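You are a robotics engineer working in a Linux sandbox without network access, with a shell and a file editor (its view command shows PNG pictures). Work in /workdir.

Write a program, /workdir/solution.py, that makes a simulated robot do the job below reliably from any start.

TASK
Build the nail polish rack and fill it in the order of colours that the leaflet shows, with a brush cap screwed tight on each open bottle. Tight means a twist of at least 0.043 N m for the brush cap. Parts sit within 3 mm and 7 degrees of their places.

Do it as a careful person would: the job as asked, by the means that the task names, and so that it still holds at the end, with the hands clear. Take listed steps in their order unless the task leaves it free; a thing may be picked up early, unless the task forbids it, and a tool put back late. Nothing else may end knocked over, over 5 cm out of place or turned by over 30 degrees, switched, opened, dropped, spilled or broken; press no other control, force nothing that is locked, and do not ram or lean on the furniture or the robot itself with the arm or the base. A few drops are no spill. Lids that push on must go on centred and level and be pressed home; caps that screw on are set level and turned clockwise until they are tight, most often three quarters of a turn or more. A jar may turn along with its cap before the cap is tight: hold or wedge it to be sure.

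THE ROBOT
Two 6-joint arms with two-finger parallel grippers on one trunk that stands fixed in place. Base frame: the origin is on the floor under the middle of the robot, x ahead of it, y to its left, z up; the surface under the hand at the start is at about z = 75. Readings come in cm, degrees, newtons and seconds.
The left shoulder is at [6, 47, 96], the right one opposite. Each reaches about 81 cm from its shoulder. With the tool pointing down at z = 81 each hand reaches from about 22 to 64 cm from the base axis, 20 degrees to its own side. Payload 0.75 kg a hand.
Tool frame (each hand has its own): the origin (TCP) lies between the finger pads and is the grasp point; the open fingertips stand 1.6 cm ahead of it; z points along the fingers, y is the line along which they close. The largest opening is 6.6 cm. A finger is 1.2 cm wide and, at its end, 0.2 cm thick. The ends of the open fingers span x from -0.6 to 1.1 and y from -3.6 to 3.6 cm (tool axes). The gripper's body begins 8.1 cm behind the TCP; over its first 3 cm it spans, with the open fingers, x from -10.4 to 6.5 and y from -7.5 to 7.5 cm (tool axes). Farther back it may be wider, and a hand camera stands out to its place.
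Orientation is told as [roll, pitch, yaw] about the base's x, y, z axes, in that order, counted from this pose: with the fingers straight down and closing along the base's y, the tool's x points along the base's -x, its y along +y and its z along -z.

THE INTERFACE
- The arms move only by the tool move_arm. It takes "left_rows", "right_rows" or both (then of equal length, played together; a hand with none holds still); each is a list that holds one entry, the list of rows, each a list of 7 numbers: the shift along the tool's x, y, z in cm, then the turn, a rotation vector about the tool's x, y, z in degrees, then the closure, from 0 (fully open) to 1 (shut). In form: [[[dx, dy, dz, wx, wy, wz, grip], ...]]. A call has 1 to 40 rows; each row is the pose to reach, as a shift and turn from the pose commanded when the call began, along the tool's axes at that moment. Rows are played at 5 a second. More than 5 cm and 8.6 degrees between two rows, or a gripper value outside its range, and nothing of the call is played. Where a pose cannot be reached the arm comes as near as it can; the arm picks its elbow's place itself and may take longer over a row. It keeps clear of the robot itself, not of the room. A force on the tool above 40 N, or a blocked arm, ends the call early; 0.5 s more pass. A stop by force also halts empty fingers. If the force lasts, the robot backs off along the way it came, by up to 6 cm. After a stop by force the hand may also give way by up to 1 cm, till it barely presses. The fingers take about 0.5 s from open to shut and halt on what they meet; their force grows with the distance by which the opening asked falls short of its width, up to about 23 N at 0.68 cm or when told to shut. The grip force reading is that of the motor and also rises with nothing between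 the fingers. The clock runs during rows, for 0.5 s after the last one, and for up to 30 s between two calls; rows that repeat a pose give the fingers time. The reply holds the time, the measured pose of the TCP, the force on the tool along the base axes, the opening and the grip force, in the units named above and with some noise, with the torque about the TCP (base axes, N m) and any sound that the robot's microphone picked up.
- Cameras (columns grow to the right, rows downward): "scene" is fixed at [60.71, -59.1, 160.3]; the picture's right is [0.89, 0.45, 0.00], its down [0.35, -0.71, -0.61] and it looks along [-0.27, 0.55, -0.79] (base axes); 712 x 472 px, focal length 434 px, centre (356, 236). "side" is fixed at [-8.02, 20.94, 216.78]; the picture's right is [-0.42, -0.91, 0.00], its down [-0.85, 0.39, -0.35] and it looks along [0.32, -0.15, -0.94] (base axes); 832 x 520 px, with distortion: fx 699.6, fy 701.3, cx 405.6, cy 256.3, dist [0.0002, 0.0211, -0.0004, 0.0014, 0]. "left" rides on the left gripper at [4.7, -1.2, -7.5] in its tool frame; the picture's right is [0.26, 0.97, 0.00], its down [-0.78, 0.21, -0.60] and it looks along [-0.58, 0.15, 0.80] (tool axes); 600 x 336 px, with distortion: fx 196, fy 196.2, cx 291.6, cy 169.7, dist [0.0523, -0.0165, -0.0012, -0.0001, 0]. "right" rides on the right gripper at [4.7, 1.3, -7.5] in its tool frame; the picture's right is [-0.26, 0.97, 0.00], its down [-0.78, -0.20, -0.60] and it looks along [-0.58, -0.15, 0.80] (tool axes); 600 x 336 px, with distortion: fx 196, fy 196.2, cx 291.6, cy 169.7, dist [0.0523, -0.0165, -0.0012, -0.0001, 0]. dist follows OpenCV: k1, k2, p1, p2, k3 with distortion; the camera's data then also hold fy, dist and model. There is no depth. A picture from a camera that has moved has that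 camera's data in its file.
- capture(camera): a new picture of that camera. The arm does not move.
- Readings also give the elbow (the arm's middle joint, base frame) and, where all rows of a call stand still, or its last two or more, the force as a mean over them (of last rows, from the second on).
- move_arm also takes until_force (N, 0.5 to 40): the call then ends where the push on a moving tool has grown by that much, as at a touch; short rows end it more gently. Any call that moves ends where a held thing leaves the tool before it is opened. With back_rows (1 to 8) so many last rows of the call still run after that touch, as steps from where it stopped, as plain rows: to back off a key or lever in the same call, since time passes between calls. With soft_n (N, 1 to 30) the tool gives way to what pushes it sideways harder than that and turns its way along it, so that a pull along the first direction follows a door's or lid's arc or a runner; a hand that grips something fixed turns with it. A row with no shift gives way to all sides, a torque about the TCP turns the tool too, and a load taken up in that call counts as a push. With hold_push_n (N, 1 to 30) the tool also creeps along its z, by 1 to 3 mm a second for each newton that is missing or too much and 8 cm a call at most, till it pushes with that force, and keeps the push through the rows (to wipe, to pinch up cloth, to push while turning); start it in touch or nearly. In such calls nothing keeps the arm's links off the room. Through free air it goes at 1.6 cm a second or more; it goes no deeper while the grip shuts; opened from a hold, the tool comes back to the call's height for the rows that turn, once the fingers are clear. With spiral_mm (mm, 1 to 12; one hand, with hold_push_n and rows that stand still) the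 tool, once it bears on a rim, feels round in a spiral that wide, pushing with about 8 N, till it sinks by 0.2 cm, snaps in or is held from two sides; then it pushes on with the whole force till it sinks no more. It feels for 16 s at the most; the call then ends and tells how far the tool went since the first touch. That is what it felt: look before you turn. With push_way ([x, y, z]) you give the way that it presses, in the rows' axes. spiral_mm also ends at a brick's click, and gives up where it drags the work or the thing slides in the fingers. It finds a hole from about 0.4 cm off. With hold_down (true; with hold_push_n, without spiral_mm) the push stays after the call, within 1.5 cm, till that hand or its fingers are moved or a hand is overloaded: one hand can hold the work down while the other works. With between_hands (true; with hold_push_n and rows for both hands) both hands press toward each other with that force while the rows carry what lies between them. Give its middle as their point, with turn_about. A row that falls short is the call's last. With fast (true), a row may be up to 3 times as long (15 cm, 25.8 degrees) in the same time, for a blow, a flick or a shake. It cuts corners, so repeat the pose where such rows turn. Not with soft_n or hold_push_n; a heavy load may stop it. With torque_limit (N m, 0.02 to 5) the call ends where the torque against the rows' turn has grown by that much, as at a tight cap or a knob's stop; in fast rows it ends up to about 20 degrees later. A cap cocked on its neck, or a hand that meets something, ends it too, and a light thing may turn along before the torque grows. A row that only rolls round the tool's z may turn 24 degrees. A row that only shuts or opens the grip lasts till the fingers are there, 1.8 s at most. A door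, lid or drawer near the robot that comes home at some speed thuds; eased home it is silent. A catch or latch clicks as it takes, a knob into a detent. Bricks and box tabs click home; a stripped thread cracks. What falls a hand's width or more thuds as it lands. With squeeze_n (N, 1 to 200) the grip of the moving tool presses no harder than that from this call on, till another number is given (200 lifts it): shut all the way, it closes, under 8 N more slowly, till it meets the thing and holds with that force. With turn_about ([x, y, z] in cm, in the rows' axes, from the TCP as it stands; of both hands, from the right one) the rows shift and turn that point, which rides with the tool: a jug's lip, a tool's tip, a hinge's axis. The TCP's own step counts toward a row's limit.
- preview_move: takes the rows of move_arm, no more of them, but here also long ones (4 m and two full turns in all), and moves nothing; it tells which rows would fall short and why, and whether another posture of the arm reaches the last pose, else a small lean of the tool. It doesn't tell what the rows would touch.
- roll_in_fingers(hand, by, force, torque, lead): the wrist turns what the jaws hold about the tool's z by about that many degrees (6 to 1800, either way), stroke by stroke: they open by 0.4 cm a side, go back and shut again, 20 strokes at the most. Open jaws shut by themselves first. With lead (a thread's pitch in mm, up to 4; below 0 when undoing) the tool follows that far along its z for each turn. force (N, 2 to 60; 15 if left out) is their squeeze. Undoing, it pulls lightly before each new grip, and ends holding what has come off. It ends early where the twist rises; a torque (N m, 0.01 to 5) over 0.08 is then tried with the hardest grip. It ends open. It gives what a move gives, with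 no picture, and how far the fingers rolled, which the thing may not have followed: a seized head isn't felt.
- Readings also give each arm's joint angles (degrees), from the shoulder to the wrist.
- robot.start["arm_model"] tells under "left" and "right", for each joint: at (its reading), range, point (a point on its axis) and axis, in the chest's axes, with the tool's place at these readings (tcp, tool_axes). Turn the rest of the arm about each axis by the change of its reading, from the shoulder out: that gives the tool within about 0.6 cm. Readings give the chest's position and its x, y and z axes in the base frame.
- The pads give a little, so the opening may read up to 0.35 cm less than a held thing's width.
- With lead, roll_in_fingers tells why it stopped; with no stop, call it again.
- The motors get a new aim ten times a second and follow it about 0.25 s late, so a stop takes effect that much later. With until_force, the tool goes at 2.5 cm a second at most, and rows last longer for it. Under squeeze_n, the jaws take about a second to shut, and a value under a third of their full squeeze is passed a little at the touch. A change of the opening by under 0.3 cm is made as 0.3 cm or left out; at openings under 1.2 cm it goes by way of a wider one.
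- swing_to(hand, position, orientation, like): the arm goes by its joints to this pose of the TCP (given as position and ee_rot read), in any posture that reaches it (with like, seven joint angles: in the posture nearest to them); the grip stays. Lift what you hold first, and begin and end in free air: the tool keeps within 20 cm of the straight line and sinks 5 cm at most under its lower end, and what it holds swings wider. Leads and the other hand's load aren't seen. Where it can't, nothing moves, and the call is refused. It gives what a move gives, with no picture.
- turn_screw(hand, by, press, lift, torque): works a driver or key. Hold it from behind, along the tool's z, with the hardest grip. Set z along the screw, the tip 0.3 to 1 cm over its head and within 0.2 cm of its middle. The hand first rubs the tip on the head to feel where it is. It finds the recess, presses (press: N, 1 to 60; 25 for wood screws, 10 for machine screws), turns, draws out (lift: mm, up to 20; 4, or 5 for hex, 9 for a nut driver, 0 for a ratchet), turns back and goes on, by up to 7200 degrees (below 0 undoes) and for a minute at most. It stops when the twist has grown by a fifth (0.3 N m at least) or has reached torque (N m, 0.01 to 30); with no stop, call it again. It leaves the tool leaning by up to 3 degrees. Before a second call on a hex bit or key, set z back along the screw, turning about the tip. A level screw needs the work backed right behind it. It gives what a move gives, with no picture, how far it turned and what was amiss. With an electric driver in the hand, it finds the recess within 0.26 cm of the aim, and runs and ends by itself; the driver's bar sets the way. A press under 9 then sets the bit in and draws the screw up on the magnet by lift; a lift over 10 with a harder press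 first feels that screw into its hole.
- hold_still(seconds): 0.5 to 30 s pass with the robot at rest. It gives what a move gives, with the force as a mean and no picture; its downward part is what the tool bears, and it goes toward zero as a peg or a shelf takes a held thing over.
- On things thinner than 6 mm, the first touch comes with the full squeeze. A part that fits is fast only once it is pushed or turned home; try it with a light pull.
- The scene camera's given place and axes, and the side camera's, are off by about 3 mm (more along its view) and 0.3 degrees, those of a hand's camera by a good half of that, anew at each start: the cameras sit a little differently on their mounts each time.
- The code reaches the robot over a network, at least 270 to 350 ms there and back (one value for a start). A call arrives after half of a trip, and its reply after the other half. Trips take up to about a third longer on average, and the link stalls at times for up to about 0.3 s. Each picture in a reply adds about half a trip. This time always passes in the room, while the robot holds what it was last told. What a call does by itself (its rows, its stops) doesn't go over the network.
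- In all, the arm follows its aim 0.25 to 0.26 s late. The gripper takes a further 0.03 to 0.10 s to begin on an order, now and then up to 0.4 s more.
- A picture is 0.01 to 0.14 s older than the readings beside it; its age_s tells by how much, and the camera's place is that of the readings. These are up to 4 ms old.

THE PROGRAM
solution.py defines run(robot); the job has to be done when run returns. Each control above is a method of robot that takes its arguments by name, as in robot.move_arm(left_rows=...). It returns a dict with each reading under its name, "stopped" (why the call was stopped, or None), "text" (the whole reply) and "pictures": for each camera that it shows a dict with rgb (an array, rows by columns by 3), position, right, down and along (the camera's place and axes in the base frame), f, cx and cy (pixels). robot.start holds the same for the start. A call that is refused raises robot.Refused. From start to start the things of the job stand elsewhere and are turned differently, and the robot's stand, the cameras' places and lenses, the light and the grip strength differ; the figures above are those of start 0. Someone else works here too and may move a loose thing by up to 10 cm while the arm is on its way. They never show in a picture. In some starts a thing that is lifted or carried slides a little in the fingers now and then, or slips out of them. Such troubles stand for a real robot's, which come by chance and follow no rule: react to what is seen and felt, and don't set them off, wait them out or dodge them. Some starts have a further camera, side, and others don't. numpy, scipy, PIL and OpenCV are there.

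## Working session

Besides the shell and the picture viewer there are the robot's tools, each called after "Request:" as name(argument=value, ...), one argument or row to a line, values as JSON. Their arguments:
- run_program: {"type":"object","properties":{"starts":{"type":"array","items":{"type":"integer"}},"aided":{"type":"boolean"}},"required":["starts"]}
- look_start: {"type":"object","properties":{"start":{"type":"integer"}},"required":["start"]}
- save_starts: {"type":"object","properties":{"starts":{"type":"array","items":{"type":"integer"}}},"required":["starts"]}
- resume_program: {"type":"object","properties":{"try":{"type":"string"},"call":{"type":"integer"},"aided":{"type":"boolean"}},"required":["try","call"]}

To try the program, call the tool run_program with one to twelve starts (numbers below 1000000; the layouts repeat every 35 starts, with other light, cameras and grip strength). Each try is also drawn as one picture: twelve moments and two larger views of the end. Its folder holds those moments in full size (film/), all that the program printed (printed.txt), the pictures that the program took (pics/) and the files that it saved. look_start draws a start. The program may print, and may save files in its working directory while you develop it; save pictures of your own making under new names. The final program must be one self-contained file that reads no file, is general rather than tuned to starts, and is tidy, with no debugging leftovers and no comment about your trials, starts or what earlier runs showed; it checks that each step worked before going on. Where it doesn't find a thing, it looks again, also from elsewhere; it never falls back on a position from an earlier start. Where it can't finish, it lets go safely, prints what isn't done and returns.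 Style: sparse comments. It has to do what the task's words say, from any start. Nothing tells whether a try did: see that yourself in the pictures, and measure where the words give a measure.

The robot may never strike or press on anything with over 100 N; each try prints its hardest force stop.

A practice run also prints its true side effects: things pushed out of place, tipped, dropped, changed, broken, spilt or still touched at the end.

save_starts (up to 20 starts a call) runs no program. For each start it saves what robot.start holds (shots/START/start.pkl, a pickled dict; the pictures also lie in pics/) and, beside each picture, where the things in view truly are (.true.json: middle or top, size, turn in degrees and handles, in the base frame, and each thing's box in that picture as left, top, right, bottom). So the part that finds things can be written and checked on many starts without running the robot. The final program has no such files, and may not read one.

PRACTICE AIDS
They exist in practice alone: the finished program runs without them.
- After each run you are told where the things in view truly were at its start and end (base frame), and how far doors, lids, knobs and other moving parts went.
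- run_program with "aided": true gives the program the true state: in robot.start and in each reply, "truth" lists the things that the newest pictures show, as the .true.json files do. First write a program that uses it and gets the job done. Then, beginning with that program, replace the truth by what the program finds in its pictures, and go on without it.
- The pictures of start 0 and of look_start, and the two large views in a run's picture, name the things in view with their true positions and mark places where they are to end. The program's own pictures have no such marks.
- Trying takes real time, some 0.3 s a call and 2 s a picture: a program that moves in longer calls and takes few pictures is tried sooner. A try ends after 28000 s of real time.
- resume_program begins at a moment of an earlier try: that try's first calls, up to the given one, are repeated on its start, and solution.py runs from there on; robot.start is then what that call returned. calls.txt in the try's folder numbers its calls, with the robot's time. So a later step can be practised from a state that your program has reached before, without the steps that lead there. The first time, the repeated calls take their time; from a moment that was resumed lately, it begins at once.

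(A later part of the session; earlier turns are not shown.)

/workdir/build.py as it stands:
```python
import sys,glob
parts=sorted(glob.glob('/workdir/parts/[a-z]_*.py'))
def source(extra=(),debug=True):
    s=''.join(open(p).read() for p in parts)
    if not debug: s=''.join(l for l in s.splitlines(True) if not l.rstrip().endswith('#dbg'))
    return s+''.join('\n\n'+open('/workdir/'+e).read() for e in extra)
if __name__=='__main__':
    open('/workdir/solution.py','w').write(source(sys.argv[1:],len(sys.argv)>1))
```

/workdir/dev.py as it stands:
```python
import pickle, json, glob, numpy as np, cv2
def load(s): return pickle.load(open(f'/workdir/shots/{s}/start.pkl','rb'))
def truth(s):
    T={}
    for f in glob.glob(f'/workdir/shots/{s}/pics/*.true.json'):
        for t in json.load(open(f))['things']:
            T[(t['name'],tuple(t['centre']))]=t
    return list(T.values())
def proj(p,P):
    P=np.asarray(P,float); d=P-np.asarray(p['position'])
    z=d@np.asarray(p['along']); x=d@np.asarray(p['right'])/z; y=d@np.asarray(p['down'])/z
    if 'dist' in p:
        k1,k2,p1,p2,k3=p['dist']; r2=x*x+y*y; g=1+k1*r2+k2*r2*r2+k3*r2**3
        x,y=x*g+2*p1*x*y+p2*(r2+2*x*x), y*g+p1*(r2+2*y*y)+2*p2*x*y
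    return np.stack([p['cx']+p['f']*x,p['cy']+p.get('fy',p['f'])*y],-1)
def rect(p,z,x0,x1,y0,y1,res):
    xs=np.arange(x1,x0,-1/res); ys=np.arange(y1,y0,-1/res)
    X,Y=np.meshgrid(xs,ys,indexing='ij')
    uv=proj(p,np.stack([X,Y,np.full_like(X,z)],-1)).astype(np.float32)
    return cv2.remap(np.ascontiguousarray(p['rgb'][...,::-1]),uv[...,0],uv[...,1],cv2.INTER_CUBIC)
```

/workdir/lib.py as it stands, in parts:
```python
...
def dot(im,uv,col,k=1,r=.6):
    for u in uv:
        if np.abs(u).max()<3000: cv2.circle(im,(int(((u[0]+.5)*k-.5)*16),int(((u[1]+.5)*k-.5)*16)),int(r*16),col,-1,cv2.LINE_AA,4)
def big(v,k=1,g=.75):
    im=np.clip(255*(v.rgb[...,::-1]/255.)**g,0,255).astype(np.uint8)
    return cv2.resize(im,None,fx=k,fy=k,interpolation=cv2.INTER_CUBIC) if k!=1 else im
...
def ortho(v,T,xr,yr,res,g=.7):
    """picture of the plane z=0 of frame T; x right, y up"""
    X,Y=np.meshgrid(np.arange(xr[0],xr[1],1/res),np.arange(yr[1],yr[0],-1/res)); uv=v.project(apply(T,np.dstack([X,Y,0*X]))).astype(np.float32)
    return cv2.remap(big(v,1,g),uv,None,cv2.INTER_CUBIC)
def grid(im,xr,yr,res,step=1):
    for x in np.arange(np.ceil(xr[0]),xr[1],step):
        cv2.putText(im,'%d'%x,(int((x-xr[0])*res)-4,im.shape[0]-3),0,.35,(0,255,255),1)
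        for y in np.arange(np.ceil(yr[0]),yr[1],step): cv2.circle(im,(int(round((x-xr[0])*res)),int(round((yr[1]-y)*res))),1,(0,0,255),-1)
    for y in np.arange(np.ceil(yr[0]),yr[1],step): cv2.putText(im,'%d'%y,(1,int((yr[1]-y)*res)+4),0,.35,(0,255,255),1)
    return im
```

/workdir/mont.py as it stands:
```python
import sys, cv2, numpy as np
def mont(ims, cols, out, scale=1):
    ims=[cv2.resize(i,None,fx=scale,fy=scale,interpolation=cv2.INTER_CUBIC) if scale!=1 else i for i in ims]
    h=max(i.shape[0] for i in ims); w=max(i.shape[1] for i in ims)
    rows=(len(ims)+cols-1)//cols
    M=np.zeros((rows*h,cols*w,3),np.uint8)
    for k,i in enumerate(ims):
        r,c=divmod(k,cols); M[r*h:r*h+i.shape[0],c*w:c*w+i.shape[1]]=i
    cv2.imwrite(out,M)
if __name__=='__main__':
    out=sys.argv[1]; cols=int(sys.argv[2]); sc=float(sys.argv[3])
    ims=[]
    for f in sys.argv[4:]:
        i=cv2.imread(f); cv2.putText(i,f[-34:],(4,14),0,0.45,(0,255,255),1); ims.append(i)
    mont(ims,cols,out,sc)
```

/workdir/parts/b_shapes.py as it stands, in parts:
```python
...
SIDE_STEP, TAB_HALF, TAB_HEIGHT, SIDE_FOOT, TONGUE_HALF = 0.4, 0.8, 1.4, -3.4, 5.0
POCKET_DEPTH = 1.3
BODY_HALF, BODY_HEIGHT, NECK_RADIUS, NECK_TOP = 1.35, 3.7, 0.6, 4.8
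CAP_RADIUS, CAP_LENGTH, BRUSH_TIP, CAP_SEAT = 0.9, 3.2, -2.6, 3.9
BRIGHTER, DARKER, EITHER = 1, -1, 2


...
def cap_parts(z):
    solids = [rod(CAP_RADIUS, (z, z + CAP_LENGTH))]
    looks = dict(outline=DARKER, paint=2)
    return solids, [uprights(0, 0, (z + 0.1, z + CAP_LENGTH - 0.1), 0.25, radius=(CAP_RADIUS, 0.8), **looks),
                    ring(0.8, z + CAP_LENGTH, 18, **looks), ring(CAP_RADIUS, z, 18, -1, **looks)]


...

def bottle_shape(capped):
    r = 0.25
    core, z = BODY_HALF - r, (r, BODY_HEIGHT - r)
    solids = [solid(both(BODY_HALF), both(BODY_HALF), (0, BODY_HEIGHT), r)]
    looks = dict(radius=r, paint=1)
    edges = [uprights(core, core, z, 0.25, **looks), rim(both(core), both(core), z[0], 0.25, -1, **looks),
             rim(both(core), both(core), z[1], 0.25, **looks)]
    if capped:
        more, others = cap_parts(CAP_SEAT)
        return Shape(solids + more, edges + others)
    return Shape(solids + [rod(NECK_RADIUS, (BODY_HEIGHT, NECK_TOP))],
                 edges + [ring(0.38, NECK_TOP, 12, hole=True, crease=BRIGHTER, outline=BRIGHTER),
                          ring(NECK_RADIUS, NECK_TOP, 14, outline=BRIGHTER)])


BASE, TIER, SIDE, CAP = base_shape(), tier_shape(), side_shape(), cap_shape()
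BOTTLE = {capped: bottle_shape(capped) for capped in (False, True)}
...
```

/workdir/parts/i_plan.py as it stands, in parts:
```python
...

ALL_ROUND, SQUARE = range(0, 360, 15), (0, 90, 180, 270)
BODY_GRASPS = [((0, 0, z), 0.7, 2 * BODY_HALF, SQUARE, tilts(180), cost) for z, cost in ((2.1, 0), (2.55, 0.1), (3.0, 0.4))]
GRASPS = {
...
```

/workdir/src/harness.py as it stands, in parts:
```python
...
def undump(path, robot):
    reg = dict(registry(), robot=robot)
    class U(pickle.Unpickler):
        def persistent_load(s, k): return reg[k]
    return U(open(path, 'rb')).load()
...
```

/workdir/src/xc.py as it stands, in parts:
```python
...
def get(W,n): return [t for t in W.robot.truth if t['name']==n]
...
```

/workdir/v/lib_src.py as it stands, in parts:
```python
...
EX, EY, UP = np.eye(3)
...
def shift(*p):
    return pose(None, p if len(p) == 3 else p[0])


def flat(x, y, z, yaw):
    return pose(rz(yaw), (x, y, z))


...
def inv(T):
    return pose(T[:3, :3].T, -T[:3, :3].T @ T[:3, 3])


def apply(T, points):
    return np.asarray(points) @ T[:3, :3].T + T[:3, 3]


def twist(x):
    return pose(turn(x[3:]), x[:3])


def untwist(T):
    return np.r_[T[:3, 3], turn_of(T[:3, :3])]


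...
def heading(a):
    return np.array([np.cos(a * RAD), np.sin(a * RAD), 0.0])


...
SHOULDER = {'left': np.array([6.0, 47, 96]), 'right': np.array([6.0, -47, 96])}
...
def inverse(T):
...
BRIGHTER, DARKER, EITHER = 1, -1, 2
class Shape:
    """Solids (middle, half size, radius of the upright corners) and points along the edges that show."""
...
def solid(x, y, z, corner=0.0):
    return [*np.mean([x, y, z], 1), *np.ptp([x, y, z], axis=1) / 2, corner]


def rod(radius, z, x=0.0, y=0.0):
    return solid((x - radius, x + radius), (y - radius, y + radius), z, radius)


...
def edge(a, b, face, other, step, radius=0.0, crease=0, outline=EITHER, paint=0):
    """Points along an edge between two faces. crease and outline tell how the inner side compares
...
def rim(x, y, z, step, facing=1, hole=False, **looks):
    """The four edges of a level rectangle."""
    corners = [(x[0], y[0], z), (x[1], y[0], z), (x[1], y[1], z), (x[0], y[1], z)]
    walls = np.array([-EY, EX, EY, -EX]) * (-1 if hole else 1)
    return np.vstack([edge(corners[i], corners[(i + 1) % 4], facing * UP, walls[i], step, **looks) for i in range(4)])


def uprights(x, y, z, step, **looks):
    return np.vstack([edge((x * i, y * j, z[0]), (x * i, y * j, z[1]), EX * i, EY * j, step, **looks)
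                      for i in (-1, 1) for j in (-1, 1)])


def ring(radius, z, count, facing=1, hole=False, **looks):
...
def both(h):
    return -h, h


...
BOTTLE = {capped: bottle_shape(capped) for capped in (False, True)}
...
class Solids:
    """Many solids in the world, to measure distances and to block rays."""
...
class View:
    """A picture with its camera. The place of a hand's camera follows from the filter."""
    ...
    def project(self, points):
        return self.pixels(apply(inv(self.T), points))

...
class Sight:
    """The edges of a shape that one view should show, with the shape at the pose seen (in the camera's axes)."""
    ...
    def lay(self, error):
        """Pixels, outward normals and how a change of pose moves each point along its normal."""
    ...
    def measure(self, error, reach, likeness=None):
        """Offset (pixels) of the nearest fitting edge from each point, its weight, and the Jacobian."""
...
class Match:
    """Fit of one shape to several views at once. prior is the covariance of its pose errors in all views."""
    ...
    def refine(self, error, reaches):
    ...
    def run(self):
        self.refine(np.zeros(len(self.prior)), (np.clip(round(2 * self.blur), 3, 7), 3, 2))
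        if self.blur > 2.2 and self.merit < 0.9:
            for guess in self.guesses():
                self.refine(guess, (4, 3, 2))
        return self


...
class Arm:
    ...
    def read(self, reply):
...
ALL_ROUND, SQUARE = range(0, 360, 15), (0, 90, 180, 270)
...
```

```bash
cd /workdir && ./lg 020 . 200 | tail -60; ls runs/020_start0 runs/020_start0/pics | head -60; python3 -c "
from dev import *
for t in truth(0): print({k:v for k,v in t.items() if k not in ('box',)})
" | cut -c1-260
```

```text
 tray b1.0 n43 s0.98 x2 
 brown bottle b1.9 n62 s0.74 x2 
 tray b0.7 n36 s0.95 x0 
 brown bottle b1.1 n67 s0.81 x7 
at grasp [.05 .02 -.05] F [2.4, 1.0, 4.0] w 4.52 g 0
 tray b0.8 n36 s0.92 x0 
 brown bottle b3.1 n48 s0.63 x4 
in hand [-.28 -.02 .01 -.57 .54 -.64] [.02 .02 .06 .4 .29 .86] 2.65
view 9.00 14 [. 1. .] 0 [-38.62 27.38 105.6 -97.09 72.39 72.03]
 base b0.6 n18 s0.71 x5 
 tray b1.3 n75 s0.93 x8 
view 14.19 14 [.85 .49 .17] 210 [-37.3 43.59 80.69 -88.86 89.69 -101.36]
 base b1.3 n34 s0.81 x4 
 tray b1.2 n50 s0.91 x3 
view 13.99 14 [-.87 .5 . ] 300 [-83.19 10.56 117.06 99.91 38.86 -127.97]
 base b0.2 n29 s0.80 x1 
 tray b1.1 n53 s0.94 x1 
 base b0.7 n44 s0.90 x3 
 tray b0.5 n22 s1.00 x1 
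 brown bottle b0.8 n40 s0.78 x0 
 base b0.4 n43 s0.72 x0 
 tray b0.4 n20 s1.00 x0 
 brown bottle b0.8 n40 s0.73 x2 
hover [.3 .28 2.59] [.03 .04 .05 .35 .21 .65]
== ck 299 hover t=573 cpu=3
near [-. -.02 1.6 ]
press .80 0 .00 [-.01 -. .89] F [-7.1, -9.3, -2.7] w 2.65 g 22
press .49 1.00 .00 [-.05 -.07 .03] F [4.8, 7.0, 4.2] w 2.65 g 23
 base b0.6 n41 s0.70 x10 
 brown bottle b2.3 n29 s0.60 x1 
sunk [-.01 .14 .36] .79 .38
 base b0.8 n55 s0.51 x2 NO
 tray b0.6 n32 s1.00 x2 
 brown bottle b0.8 n77 s0.79 x11 
hover [.11 .17 2.38] [.03 .04 .04 .32 .22 .66]
== ck 313 hover t=598 cpu=3
near [.01 . 1.52]
press .80 0 .00 [.02 -.07 .81] F [4.9, 7.4, .5] w 2.65 g 22
press .41 1.00 .00 [-.05 -.21 .43] F [8.5, 12.3, -1.8] w 2.65 g 22
press .03 1.00 .00 [-.04 -.28 .15] F [15.6, 21.2, .9] w 2.65 g 22
press -.15 1.00 .00 [-.04 -.34 -.05] F [5.7, 8.1, 2.6] w 2.65 g 22
 base b0.6 n54 s0.63 x2 
 tray b0.4 n25 s0.97 x1 
 brown bottle b2.3 n45 s0.81 x1 
sunk [-.06 -.21 -. ] .84 .01
== ck 326 brown t=620 cpu=4
 base b0.5 n43 s0.95 x2 
 tray b0.4 n27 s0.96 x1 
92 .29
-92 .28
 cap b2.1 n34 s0.29 x3 NO
LEG 4.89 left tilts 47.00 44.07 (-.04, 3.6) (0.599, 3.0)
 tray b1.0 n31 s0.94 x4 
 cap b3.6 n34 s0.36 x2 NO
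 tray b0.8 n15 s0.94 x0 
 cap b3.8 n39 s0.38 x18 NO
at grasp [.19 -.16 .67] F [-2.6, 2.9, 12.1] w 3.60 g 1
runs/020_start0:
bottle.pkl
calls.txt
ck_0299.pkl
ck_0313.pkl
ck_0326.pkl
film
film.png
log.txt
pics
printed.txt
solution.py

runs/020_start0/pics:
322_right.json
322_right.png
325_right.json
325_right.png
327_right.json
327_right.png
333_right.json
333_right.png
336_left.json
336_left.png
337_right.json
337_right.png
339_left.json
339_left.png
340_right.json
340_right.png
343_left.json
343_left.png
344_right.json
344_right.png
347_right.json
347_right.png
349_right.json
349_right.png
358_right.json
358_right.png
363_right.json
363_right.png
364_left.json
364_left.png
374_right.json
374_right.png
375_left.json
375_left.png
378_right.json
378_right.png
383_left.json
383_left.png
385_left.json
385_left.png
{'name': 'polish rack base', 'centre': [45.8, 4.4, 75.7], 'size': [20.0, 17.6, 1.5], 'yaw': -94.0, 'tilt': 0, 'foot_top_z': [75.0, 76.5]}
{'name': 'stepped side', 'centre': [36.7, 26.3, 80.1], 'size': [0.6, 14.1, 8.8], 'yaw': -89.0, 'tilt': 0, 'foot_top_z': [75.7, 84.5]}
{'name': 'stepped side', 'centre': [51.9, 26.5, 80.1], 'size': [0.6, 14.1, 8.8], 'yaw': -89.0, 'tilt': 0, 'foot_top_z': [75.7, 84.5]}
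{'name': 'pocket tier', 'centre': [32.2, 46.2, 76.4], 'size': [18.8, 4.2, 1.6], 'yaw': -100.0, 'tilt': 0, 'foot_top_z': [75.6, 77.2]}
{'name': 'pocket tier', 'centre': [43.6, 41.4, 76.4], 'size': [18.8, 4.2, 1.6], 'yaw': -89.0, 'tilt': 0, 'foot_top_z': [75.6, 77.2]}
{'name': 'pocket tier', 'centre': [61.9, 42.1, 76.3], 'size': [18.8, 4.2, 1.6], 'yaw': 9.0, 'tilt': 3, 'foot_top_z': [75.0, 77.5]}
{'name': 'polish bottle', 'centre': [64.7, -28.7, 76.3], 'size': [2.7, 2.7, 7.1], 'yaw': -128.0, 'tilt': 90, 'foot_top_z': [75.0, 77.7]}
{'name': 'polish bottle', 'centre': [32.4, -16.6, 79.1], 'size': [2.7, 2.7, 7.1], 'yaw': -138.0, 'tilt': 0, 'foot_top_z': [75.6, 82.7]}
{'name': 'polish bottle', 'centre': [29.7, -27.0, 79.1], 'size': [2.7, 2.7, 7.1], 'yaw': -17.0, 'tilt': 0, 'foot_top_z': [75.6, 82.7]}
{'name': 'polish bottle', 'centre': [48.7, -10.7, 79.1], 'size': [2.7, 2.7, 7.1], 'yaw': 122.0, 'tilt': 0, 'foot_top_z': [75.6, 82.7]}
{'name': 'polish bottle', 'centre': [39.3, -14.2, 78.0], 'size': [2.7, 2.7, 4.8], 'yaw': 162.0, 'tilt': 0, 'foot_top_z': [75.6, 80.4]}
{'name': 'polish bottle', 'centre': [34.9, -34.3, 79.1], 'size': [2.7, 2.7, 7.1], 'yaw': 93.0, 'tilt': 0, 'foot_top_z': [75.6, 82.7]}
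{'name': 'polish bottle', 'centre': [42.3, -38.0, 78.0], 'size': [2.7, 2.7, 4.8], 'yaw': 32.0, 'tilt': 0, 'foot_top_z': [75.6, 80.4]}
{'name': 'polish bottle', 'centre': [51.6, -26.6, 78.0], 'size': [2.7, 2.7, 4.8], 'yaw': -70.0, 'tilt': 0, 'foot_top_z': [75.6, 80.4]}
{'name': 'polish bottle', 'centre': [44.8, -23.2, 78.0], 'size': [2.7, 2.7, 4.8], 'yaw': -4.0, 'tilt': 0, 'foot_top_z': [75.6, 80.4]}
{'name': 'brush cap', 'centre': [57.3, -4.9, 75.9], 'size': [1.8, 1.8, 5.8], 'yaw': 126.0, 'tilt': 92, 'foot_top_z': [74.7, 77.1]}
```

View /workdir/start0/pics/000_scene.png

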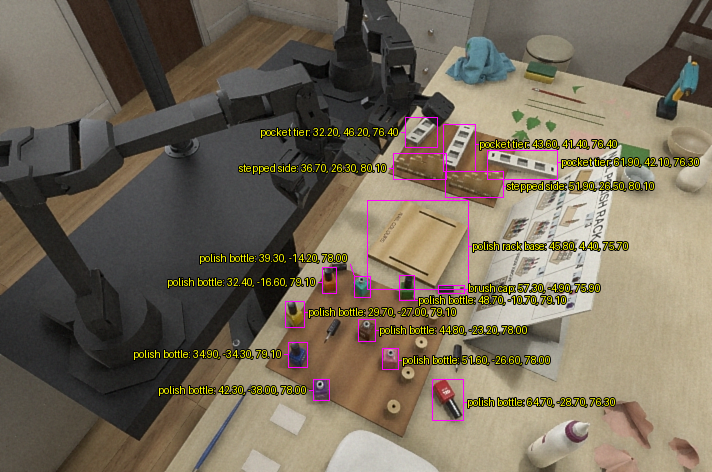

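```bash
cd /workdir && cat > v/b1.py <<'E'
from lib import *
TS,_,_,L=pickle.load(open('runs/020_start0/bottle.pkl','rb'))
ims=[]
for T,(tag,h,p,Tv,_) in zip(TS,L):
    v=View(p); v.given=Tv
    uv=v.project(apply(T,np.array([[0,0,2.4]])))[0]
    k=5; im=big(v,k,.6)
    s=Sight(v,BOTTLE[False].edges,inv(v.T)@T); dot(im,s.lay(np.zeros(6))[0],(0,255,0),k,1)
    x,y=(uv*k).astype(int); im=cv2.copyMakeBorder(im,300,300,300,300,0)
    ims.append(im[y+300-240:y+300+240,x+300-200:x+300+200])
cv2.imwrite('v/a.png',np.vstack([np.hstack(ims[0::2]),np.hstack(ims[1::2])]))
im=cv2.imread('runs/020_start0/pics/337_right.png'); 
import glob
print(sorted(glob.glob('runs/020_start0/pics/*.png'))[-8:])
E
python3 v/b1.py 2>&1 | tail -3 || true; ls v | head -50
```

```text
['runs/020_start0/pics/358_right.png', 'runs/020_start0/pics/363_right.png', 'runs/020_start0/pics/364_left.png', 'runs/020_start0/pics/374_right.png', 'runs/020_start0/pics/375_left.png', 'runs/020_start0/pics/378_right.png', 'runs/020_start0/pics/383_left.png', 'runs/020_start0/pics/385_left.png']
a.png
b.png
b1.py
c.png
l.txt
lib_src.py
```

View /workdir/v/a.png

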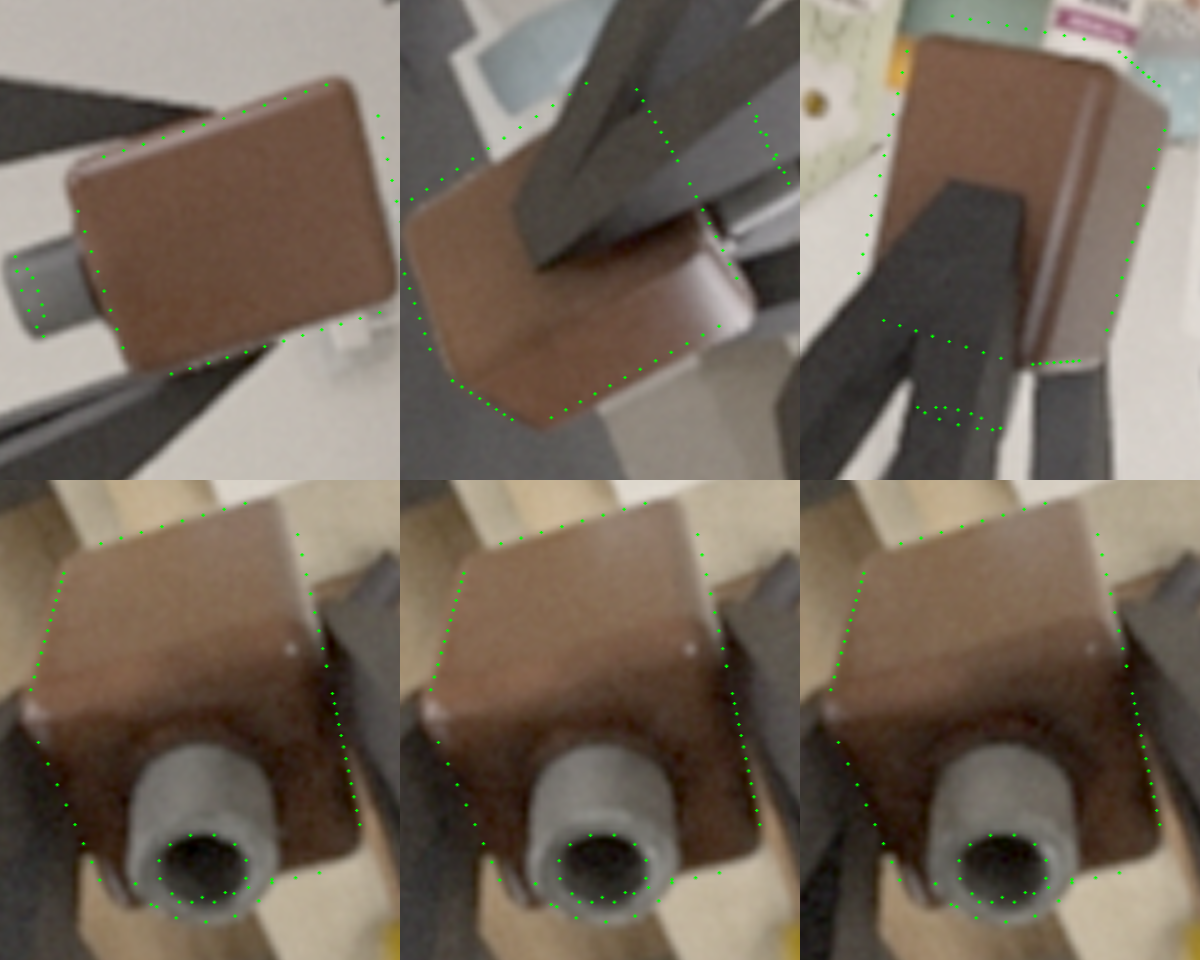

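```bash
cd /workdir && cat > v/b2.py <<'E'
from lib import *
TS,_,_,L=pickle.load(open('runs/020_start0/bottle.pkl','rb'))
V=[]
for T,(tag,h,p,Tv,_) in zip(TS,L):
    v=View(p); v.given=Tv; V.append((v,T))
def shape(H,r,nr,nt,hr,half=1.35):
    core, z = half - r, (r, H - r); looks=dict(radius=r,paint=1)
    e=[uprights(core, core, z, 0.12, **looks), rim(both(core), both(core), z[0], 0.12, -1, **looks), rim(both(core), both(core), z[1], 0.12, **looks)]
    e+=[ring(hr, nt, 16, hole=True, crease=BRIGHTER, outline=BRIGHTER), ring(nr, nt, 24), uprights(0,0,(H+.25,nt),.12,radius=nr)]
    return Shape([solid(both(half),both(half),(0,H),r),rod(nr,(H,nt))],e)
def score(S,idx=(0,1,2,4),show=False):
    out=[];ims=[]
    for i in idx:
        v,T=V[i]; T=T@shift(0,0,.15)
        for it in range(2):
            s=Sight(v,S.edges,inv(v.T)@T,Solids([(T,S.solids)]))
            m=Match([s],np.diag(np.repeat([.15,1.5],3)**2)).run(); T=T@twist(m.error)
        s=Sight(v,S.edges,inv(v.T)@T,Solids([(T,S.solids)]))
        off,w,J=s.measure(np.zeros(6),2); out.append((np.exp(-(off/.4)**2)*(w>.1)).mean())
        if show:
            uv=v.project(apply(T,np.array([[0,0,2.4]])))[0]; k=6; im=big(v,k,.6); dot(im,s.lay(np.zeros(6))[0],(0,255,0),k,1)
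            x,y=(uv*k).astype(int); im=cv2.copyMakeBorder(im,300,300,300,300,0); ims.append(im[y+300-280:y+300+280,x+300-270:x+300+270]); print(untwist(inv(V[i][1])@T))
    if show: cv2.imwrite('v/a.png',np.vstack([np.hstack(ims[:2]),np.hstack(ims[2:])]))
    return np.array(out)
if __name__=='__main__':
  p=[3.6,.25,.6,4.8,.35]
  for rep in range(2):
    for k,vals in enumerate([(3.4,3.5,3.55,3.6,3.65,3.7,3.8),(.1,.15,.2,.25,.3,.4),(.52,.55,.58,.6,.63,.66),(4.6,4.7,4.8,4.9,5),(.28,.32,.35,.38,.42)]):
        r=[]
        for x in vals:
            q=list(p); q[k]=x; r.append(score(shape(*q)).mean())
        p[k]=vals[int(np.argmax(r))]; print(k,np.round(r,3),p)
  score(shape(*p),show=True)
E
python3 v/b2.py
```

```text
0 [0.49 0.46 0.5  0.56 0.57 0.53 0.52] [3.65, 0.25, 0.6, 4.8, 0.35]
1 [0.55 0.48 0.56 0.57 0.57 0.58] [3.65, 0.4, 0.6, 4.8, 0.35]
2 [0.52 0.52 0.58 0.58 0.55 0.55] [3.65, 0.4, 0.6, 4.8, 0.35]
3 [0.54 0.56 0.58 0.6  0.57] [3.65, 0.4, 0.6, 4.9, 0.35]
4 [0.59 0.6  0.6  0.6  0.59] [3.65, 0.4, 0.6, 4.9, 0.35]
0 [0.58 0.59 0.56 0.56 0.6  0.59 0.57] [3.65, 0.4, 0.6, 4.9, 0.35]
1 [0.56 0.56 0.55 0.56 0.56 0.6 ] [3.65, 0.4, 0.6, 4.9, 0.35]
2 [0.51 0.55 0.58 0.6  0.56 0.54] [3.65, 0.4, 0.6, 4.9, 0.35]
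3 [0.54 0.56 0.58 0.6  0.57] [3.65, 0.4, 0.6, 4.9, 0.35]
4 [0.59 0.6  0.6  0.6  0.59] [3.65, 0.4, 0.6, 4.9, 0.35]
[-0.03  0.16  0.1   3.68  0.23  3.83]
[-0.01  0.09  0.24 -2.05  0.99 -0.13]
[-0.1   0.19  0.06  0.59  2.   -2.54]
[-0.02  0.05  0.13  0.15  1.96  5.4 ]
```

View /workdir/v/a.png

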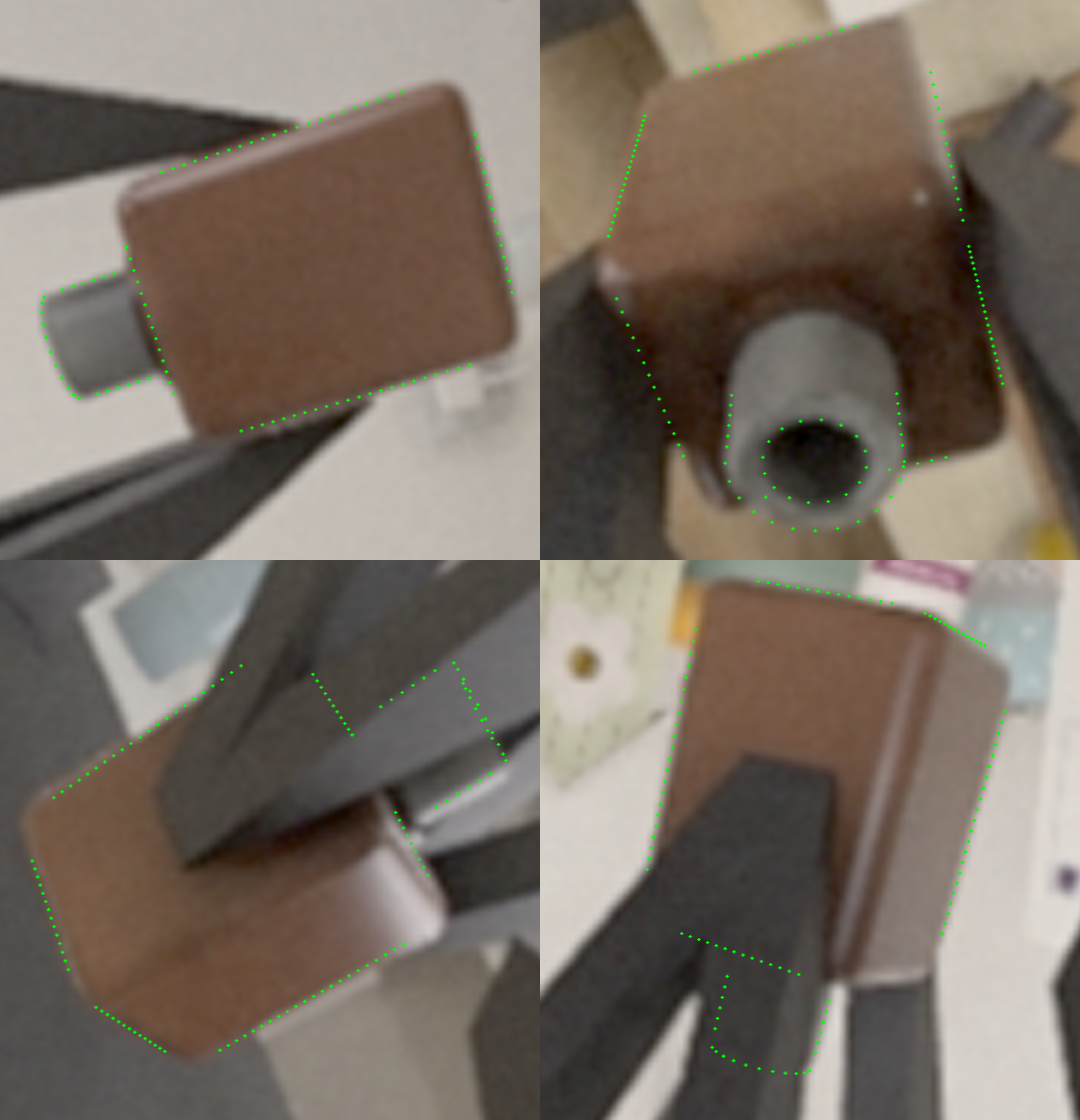

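```bash
cd /workdir && cat > v/b3.py <<'E'
exec(open('v/b2.py').read().split("if __name__")[0])
def shape(H,rv,rb,rt,nt=4.8,half=1.35,nr=.6,hr=.35):
    looks=dict(paint=1)
    e=[uprights(half-rv, half-rv, (rb+.1,H-rt-.1), 0.12, radius=rv,**looks)]
    for z,r,f in((rb,rb,-1),(H-rt,rt,1)):
        for a in SQUARE:
            o,t=heading(a),heading(a+90)*(half-rv); e.append(edge(o*(half-r)-t+z*UP,o*(half-r)+t+z*UP,f*UP,o,.12,radius=r,**looks))
    e+=[ring(hr, nt, 16, hole=True, crease=BRIGHTER, outline=BRIGHTER), ring(nr, nt, 24), uprights(0,0,(H+.25,nt),.12,radius=nr)]
    return Shape([solid(both(half),both(half),(0,H),rv),rod(nr,(H,nt))],e)
def sc(S,idx=(0,1,2,4)):
    out=[]
    for i in idx:
        v,T=V[i]; T=T@shift(0,.1,.15)
        for it in range(3):
            s=Sight(v,S.edges,inv(v.T)@T,Solids([(T,S.solids)]))
            m=Match([s],np.diag(np.repeat([.06,1.],3)**2)); m.refine(np.zeros(6),(3,2,2)); T=T@twist(m.error)
        s=Sight(v,S.edges,inv(v.T)@T,Solids([(T,S.solids)]))
        off,w,J=s.measure(np.zeros(6),2); out.append((np.exp(-(off/.35)**2)*(w>.1)).mean())
    return np.array(out)
p=[3.6,.4,.2,.2,4.8]
for rep in range(2):
    for k,vals in enumerate([(3.4,3.5,3.55,3.6,3.65,3.7),(.2,.3,.4,.5,.6,.7),(.05,.1,.15,.2,.3,.4),(.05,.1,.15,.2,.3,.4),(4.7,4.8,4.9)]):
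        r=[]
        for x in vals:
            q=list(p); q[k]=x; r.append(sc(shape(*q)).mean())
        p[k]=vals[int(np.argmax(r))]; print(k,np.round(r,3),p)
print(sc(shape(*p)))
score(shape(*p),show=True)
E
python3 v/b3.py
```

```text
0 [0.54 0.53 0.54 0.54 0.51 0.51] [3.55, 0.4, 0.2, 0.2, 4.8]
1 [0.49 0.53 0.54 0.52 0.43 0.42] [3.55, 0.4, 0.2, 0.2, 4.8]
2 [0.53 0.52 0.53 0.54 0.54 0.51] [3.55, 0.4, 0.2, 0.2, 4.8]
3 [0.55 0.54 0.54 0.54 0.54 0.54] [3.55, 0.4, 0.2, 0.05, 4.8]
4 [0.53 0.55 0.54] [3.55, 0.4, 0.2, 0.05, 4.8]
0 [0.53 0.52 0.55 0.55 0.48 0.51] [3.55, 0.4, 0.2, 0.05, 4.8]
1 [0.51 0.56 0.55 0.53 0.44 0.44] [3.55, 0.3, 0.2, 0.05, 4.8]
2 [0.55 0.54 0.55 0.56 0.55 0.52] [3.55, 0.3, 0.2, 0.05, 4.8]
3 [0.56 0.53 0.54 0.53 0.51 0.52] [3.55, 0.3, 0.2, 0.05, 4.8]
4 [0.54 0.56 0.55] [3.55, 0.3, 0.2, 0.05, 4.8]
[0.69 0.44 0.47 0.63]
[-0.12  0.17  0.16  1.54  1.38 -0.47]
[-0.06 -0.01  0.04 -0.6   0.86  2.31]
[ 0.02  0.14  0.17 -2.29  0.65 -0.01]
[ 0.07  0.04  0.2  -0.6  -0.52  1.32]
```

View /workdir/v/a.png

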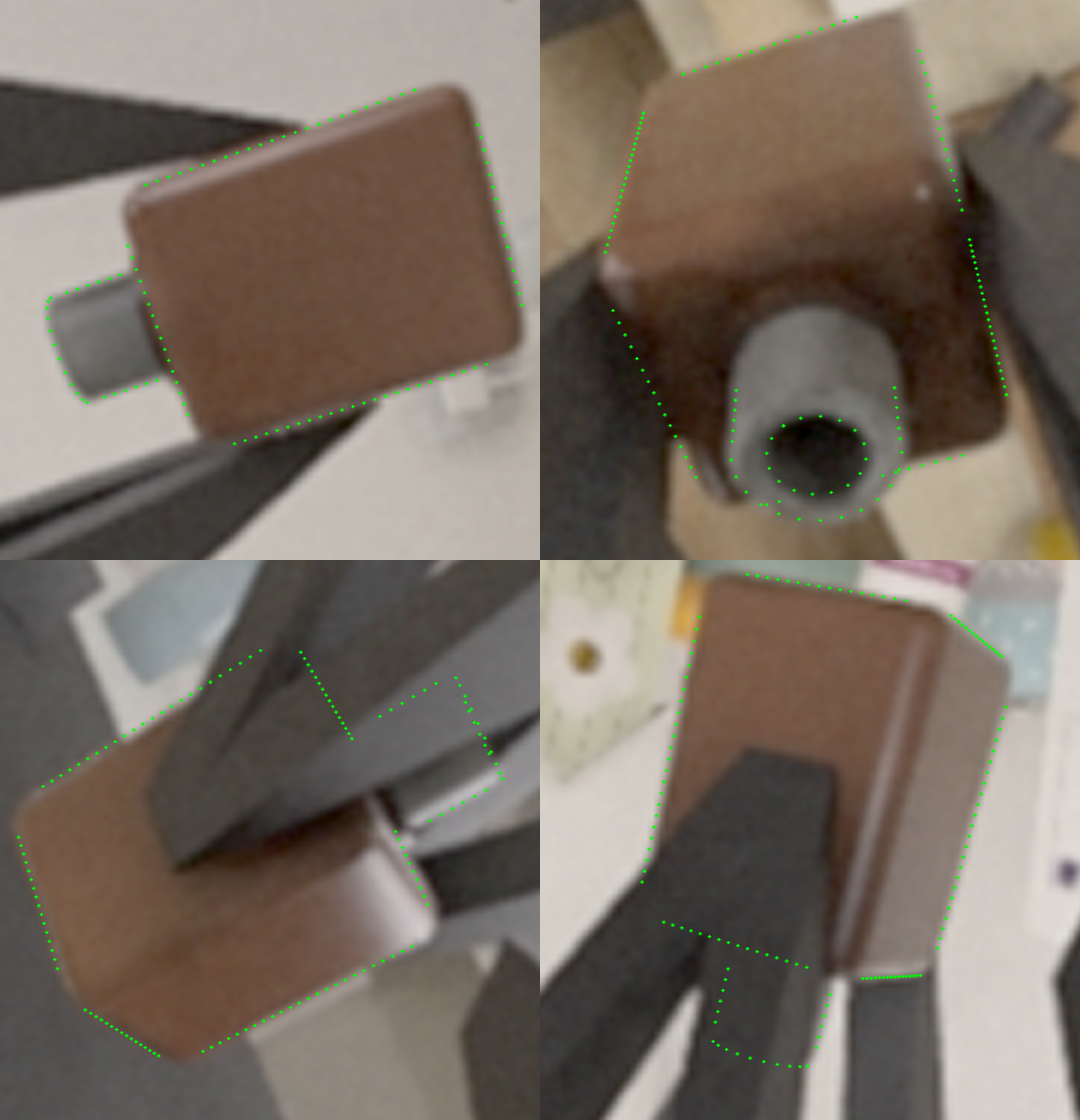

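```bash
cd /workdir && python3 - <<'E'
import re
s=open('parts/b_shapes.py').read()
a=s.index('def bottle_shape'); b=s.index('BASE, TIER, SIDE, CAP =')
s=s[:a]+'''def bottle_shape(capped):
    core = BODY_HALF - BODY_CORNER
    solids = [solid(both(BODY_HALF), both(BODY_HALF), (0, BODY_HEIGHT), BODY_CORNER)]
    edges = [uprights(core, core, (0.25, BODY_HEIGHT - 0.2), 0.2, radius=BODY_CORNER, paint=1)]
    for (z, r, facing), a in itertools.product(((0.2, 0.2, -1), (BODY_HEIGHT - 0.12, 0.12, 1)), SQUARE):
        middle, along = heading(a) * (BODY_HALF - r) + z * UP, heading(a + 90) * core
        edges.append(edge(middle - along, middle + along, facing * UP, heading(a), 0.2, radius=r, paint=1))
    if capped:
        more, others = cap_parts(CAP_SEAT)
        return Shape(solids + more, edges + others)
    edges += [ring(BORE_RADIUS, NECK_TOP, 12, hole=True, crease=BRIGHTER, outline=BRIGHTER), ring(NECK_RADIUS, NECK_TOP, 16),
              uprights(0, 0, (BODY_HEIGHT + 0.25, NECK_TOP), 0.2, radius=NECK_RADIUS)]
    return Shape(solids + [rod(NECK_RADIUS, (BODY_HEIGHT, NECK_TOP))], edges)


'''+s[b:]
s=s.replace('POCKET_DEPTH = 1.3','POCKET_DEPTH = 1.2').replace('BODY_HALF, BODY_HEIGHT, NECK_RADIUS, NECK_TOP = 1.35, 3.7, 0.6, 4.8','BODY_HALF, BODY_HEIGHT, BODY_CORNER = 1.35, 3.55, 0.35\nNECK_RADIUS, BORE_RADIUS, NECK_TOP = 0.6, 0.35, 4.8')
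s=s.replace('BRIGHTER, DARKER, EITHER = 1, -1, 2','BRIGHTER, DARKER, EITHER = 1, -1, 2\nALL_ROUND, SQUARE = range(0, 360, 15), (0, 90, 180, 270)')
open('parts/b_shapes.py','w').write(s)
s=open('parts/i_plan.py').read().replace('ALL_ROUND, SQUARE = range(0, 360, 15), (0, 90, 180, 270)\n','');open('parts/i_plan.py','w').write(s)
import cv2,numpy as np
ims=[cv2.imread(f'runs/020_start0/pics/{n}.png') for n in ('378_right','383_left','385_left')]
print([i.shape for i in ims])
g=lambda i:(255*(i/255.)**.55).astype('uint8')
cv2.imwrite('v/a.png',np.vstack([cv2.resize(g(i),None,fx=1.5,fy=1.5) for i in ims]))
E
```

```text
[(336, 600, 3), (336, 600, 3), (336, 600, 3)]
```

View /workdir/v/a.png

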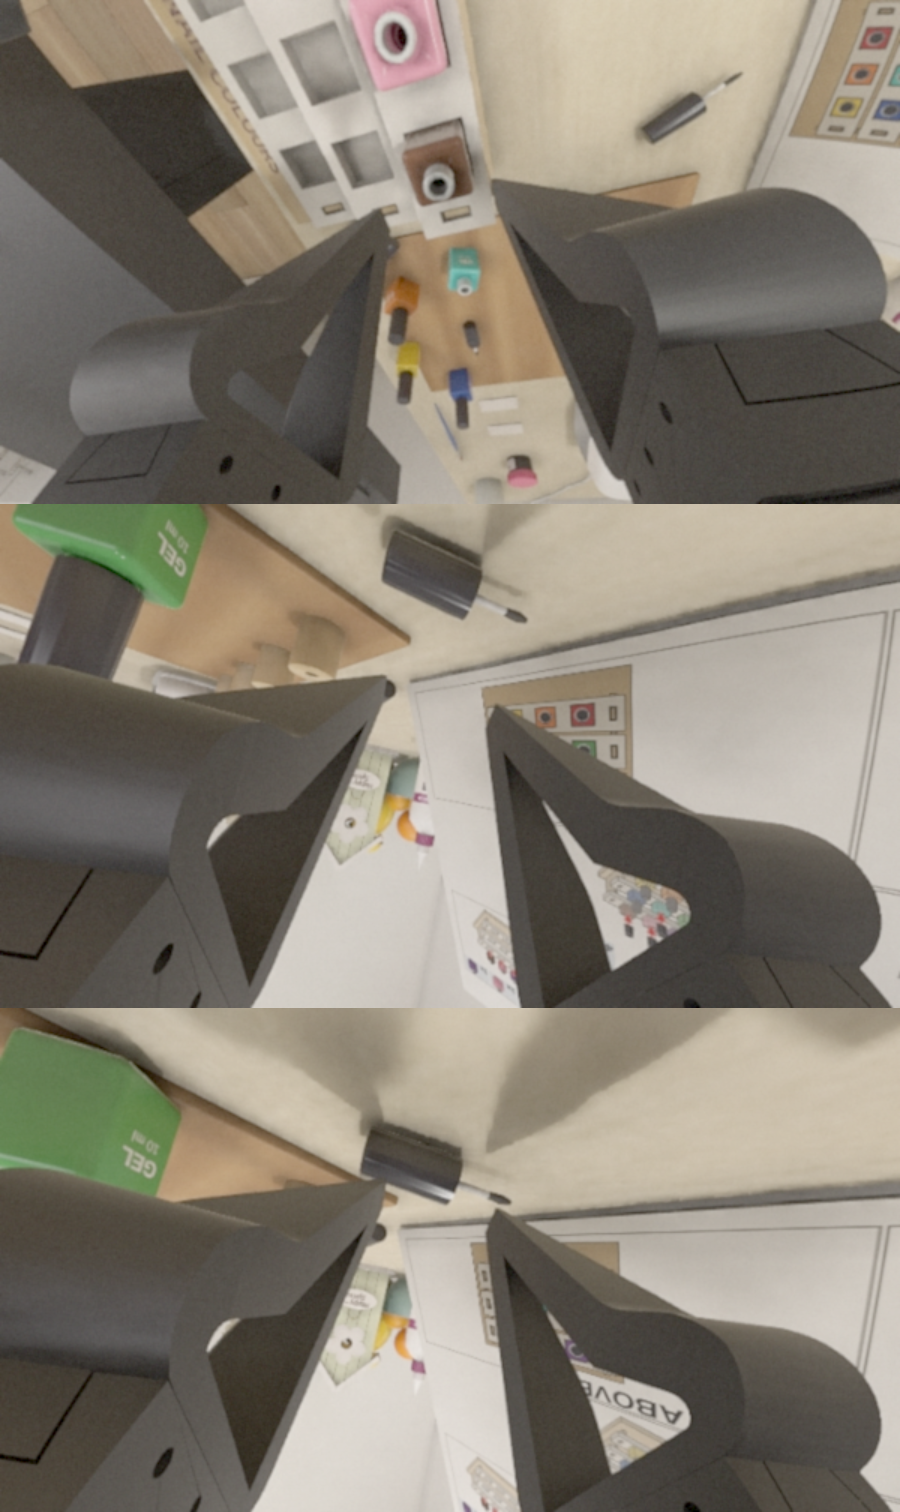

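```bash
cd /workdir && cat >> lib.py <<'E'
import io,traceback
_log=log
exec(open('/workdir/src/harness.py').read()); log=_log
def rundir(r): return sorted(glob.glob('/workdir/runs/%s*'%r))[0]
def ck(r,n):
    return undump('%s/ck_%04d.pkl'%(rundir(r),n),None)
def picture(r,name):
    f='%s/pics/%s'%(rundir(r),name); p=json.load(open(f+'.json')); p=p.get('camera',p) if isinstance(p.get('camera'),dict) else p
    p['rgb']=cv2.imread(f+'.png')[...,::-1]; return p
def pic(W,r,name,width=None):
    p=picture(r,name); h=name.split('_')[1]
    if h not in W.arms: return View(p)
    a=W.arms[h]; a.joints=inverse(shift(-SHOULDER[h])@View(p).given@inv(a.eye))
    if width is not None: a.width=width
    return View(p,a)
def crop(v,at,half,k,marks=(),g=.6):
    uv=v.project(np.array([at]))[0]; im=big(v,k,g)
    for pts,col in marks: dot(im,pts,col,k,1)
    x,y=(np.clip(uv,0,(v.width,v.height))*k).astype(int); h=half; im=cv2.copyMakeBorder(im,h,h,h,h,0)
    return im[y:y+2*h,x:x+2*h]
def outline(v,shape,T,blockers=None):
    s=Sight(v,shape.edges,inv(v.T)@T,blockers or Solids([(T,shape.solids)]))
    return s.lay(np.zeros(6))[0] if s.count else np.zeros((0,2))
def sheet(ims,cols,path='/workdir/v/a.png'):
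    h=max(i.shape[0] for i in ims); w=max(i.shape[1] for i in ims)
    ims=[cv2.copyMakeBorder(i,0,h-i.shape[0],0,w-i.shape[1],0) for i in ims]; ims+=[0*ims[0]]*(-len(ims)%cols)
    cv2.imwrite(path,np.vstack([np.hstack(ims[k:k+cols]) for k in range(0,len(ims),cols)]))
E
cat runs/020_start0/pics/378_right.json | head -c 600; cat > v/c1.py <<'E'
from lib import *
W=ck('020',326); ims=[]
for n in('378_right','383_left','385_left'):
    v=pic(W,'020',n,3.6)
    T=flat(57.3,-4.9,75.9,36)
    ims.append(grid(ortho(v,T,(-4,4),(-2,2),110,.5),(-4,4),(-2,2),110))
sheet(ims,1)
E
python3 v/c1.py
```

```text
{"position": [41.65, 3.53, 98.59], "right": [0.9727, -0.2324, 0.0013], "down": [-0.1841, -0.7673, 0.6143], "along": [-0.1418, -0.5977, -0.7891], "f": 196.0, "cx": 291.6, "cy": 169.7, "fy": 196.2, "dist": [0.0523, -0.0165, -0.0012, -0.0001, 0], "model": "radial", "age_s": 0.041}
```

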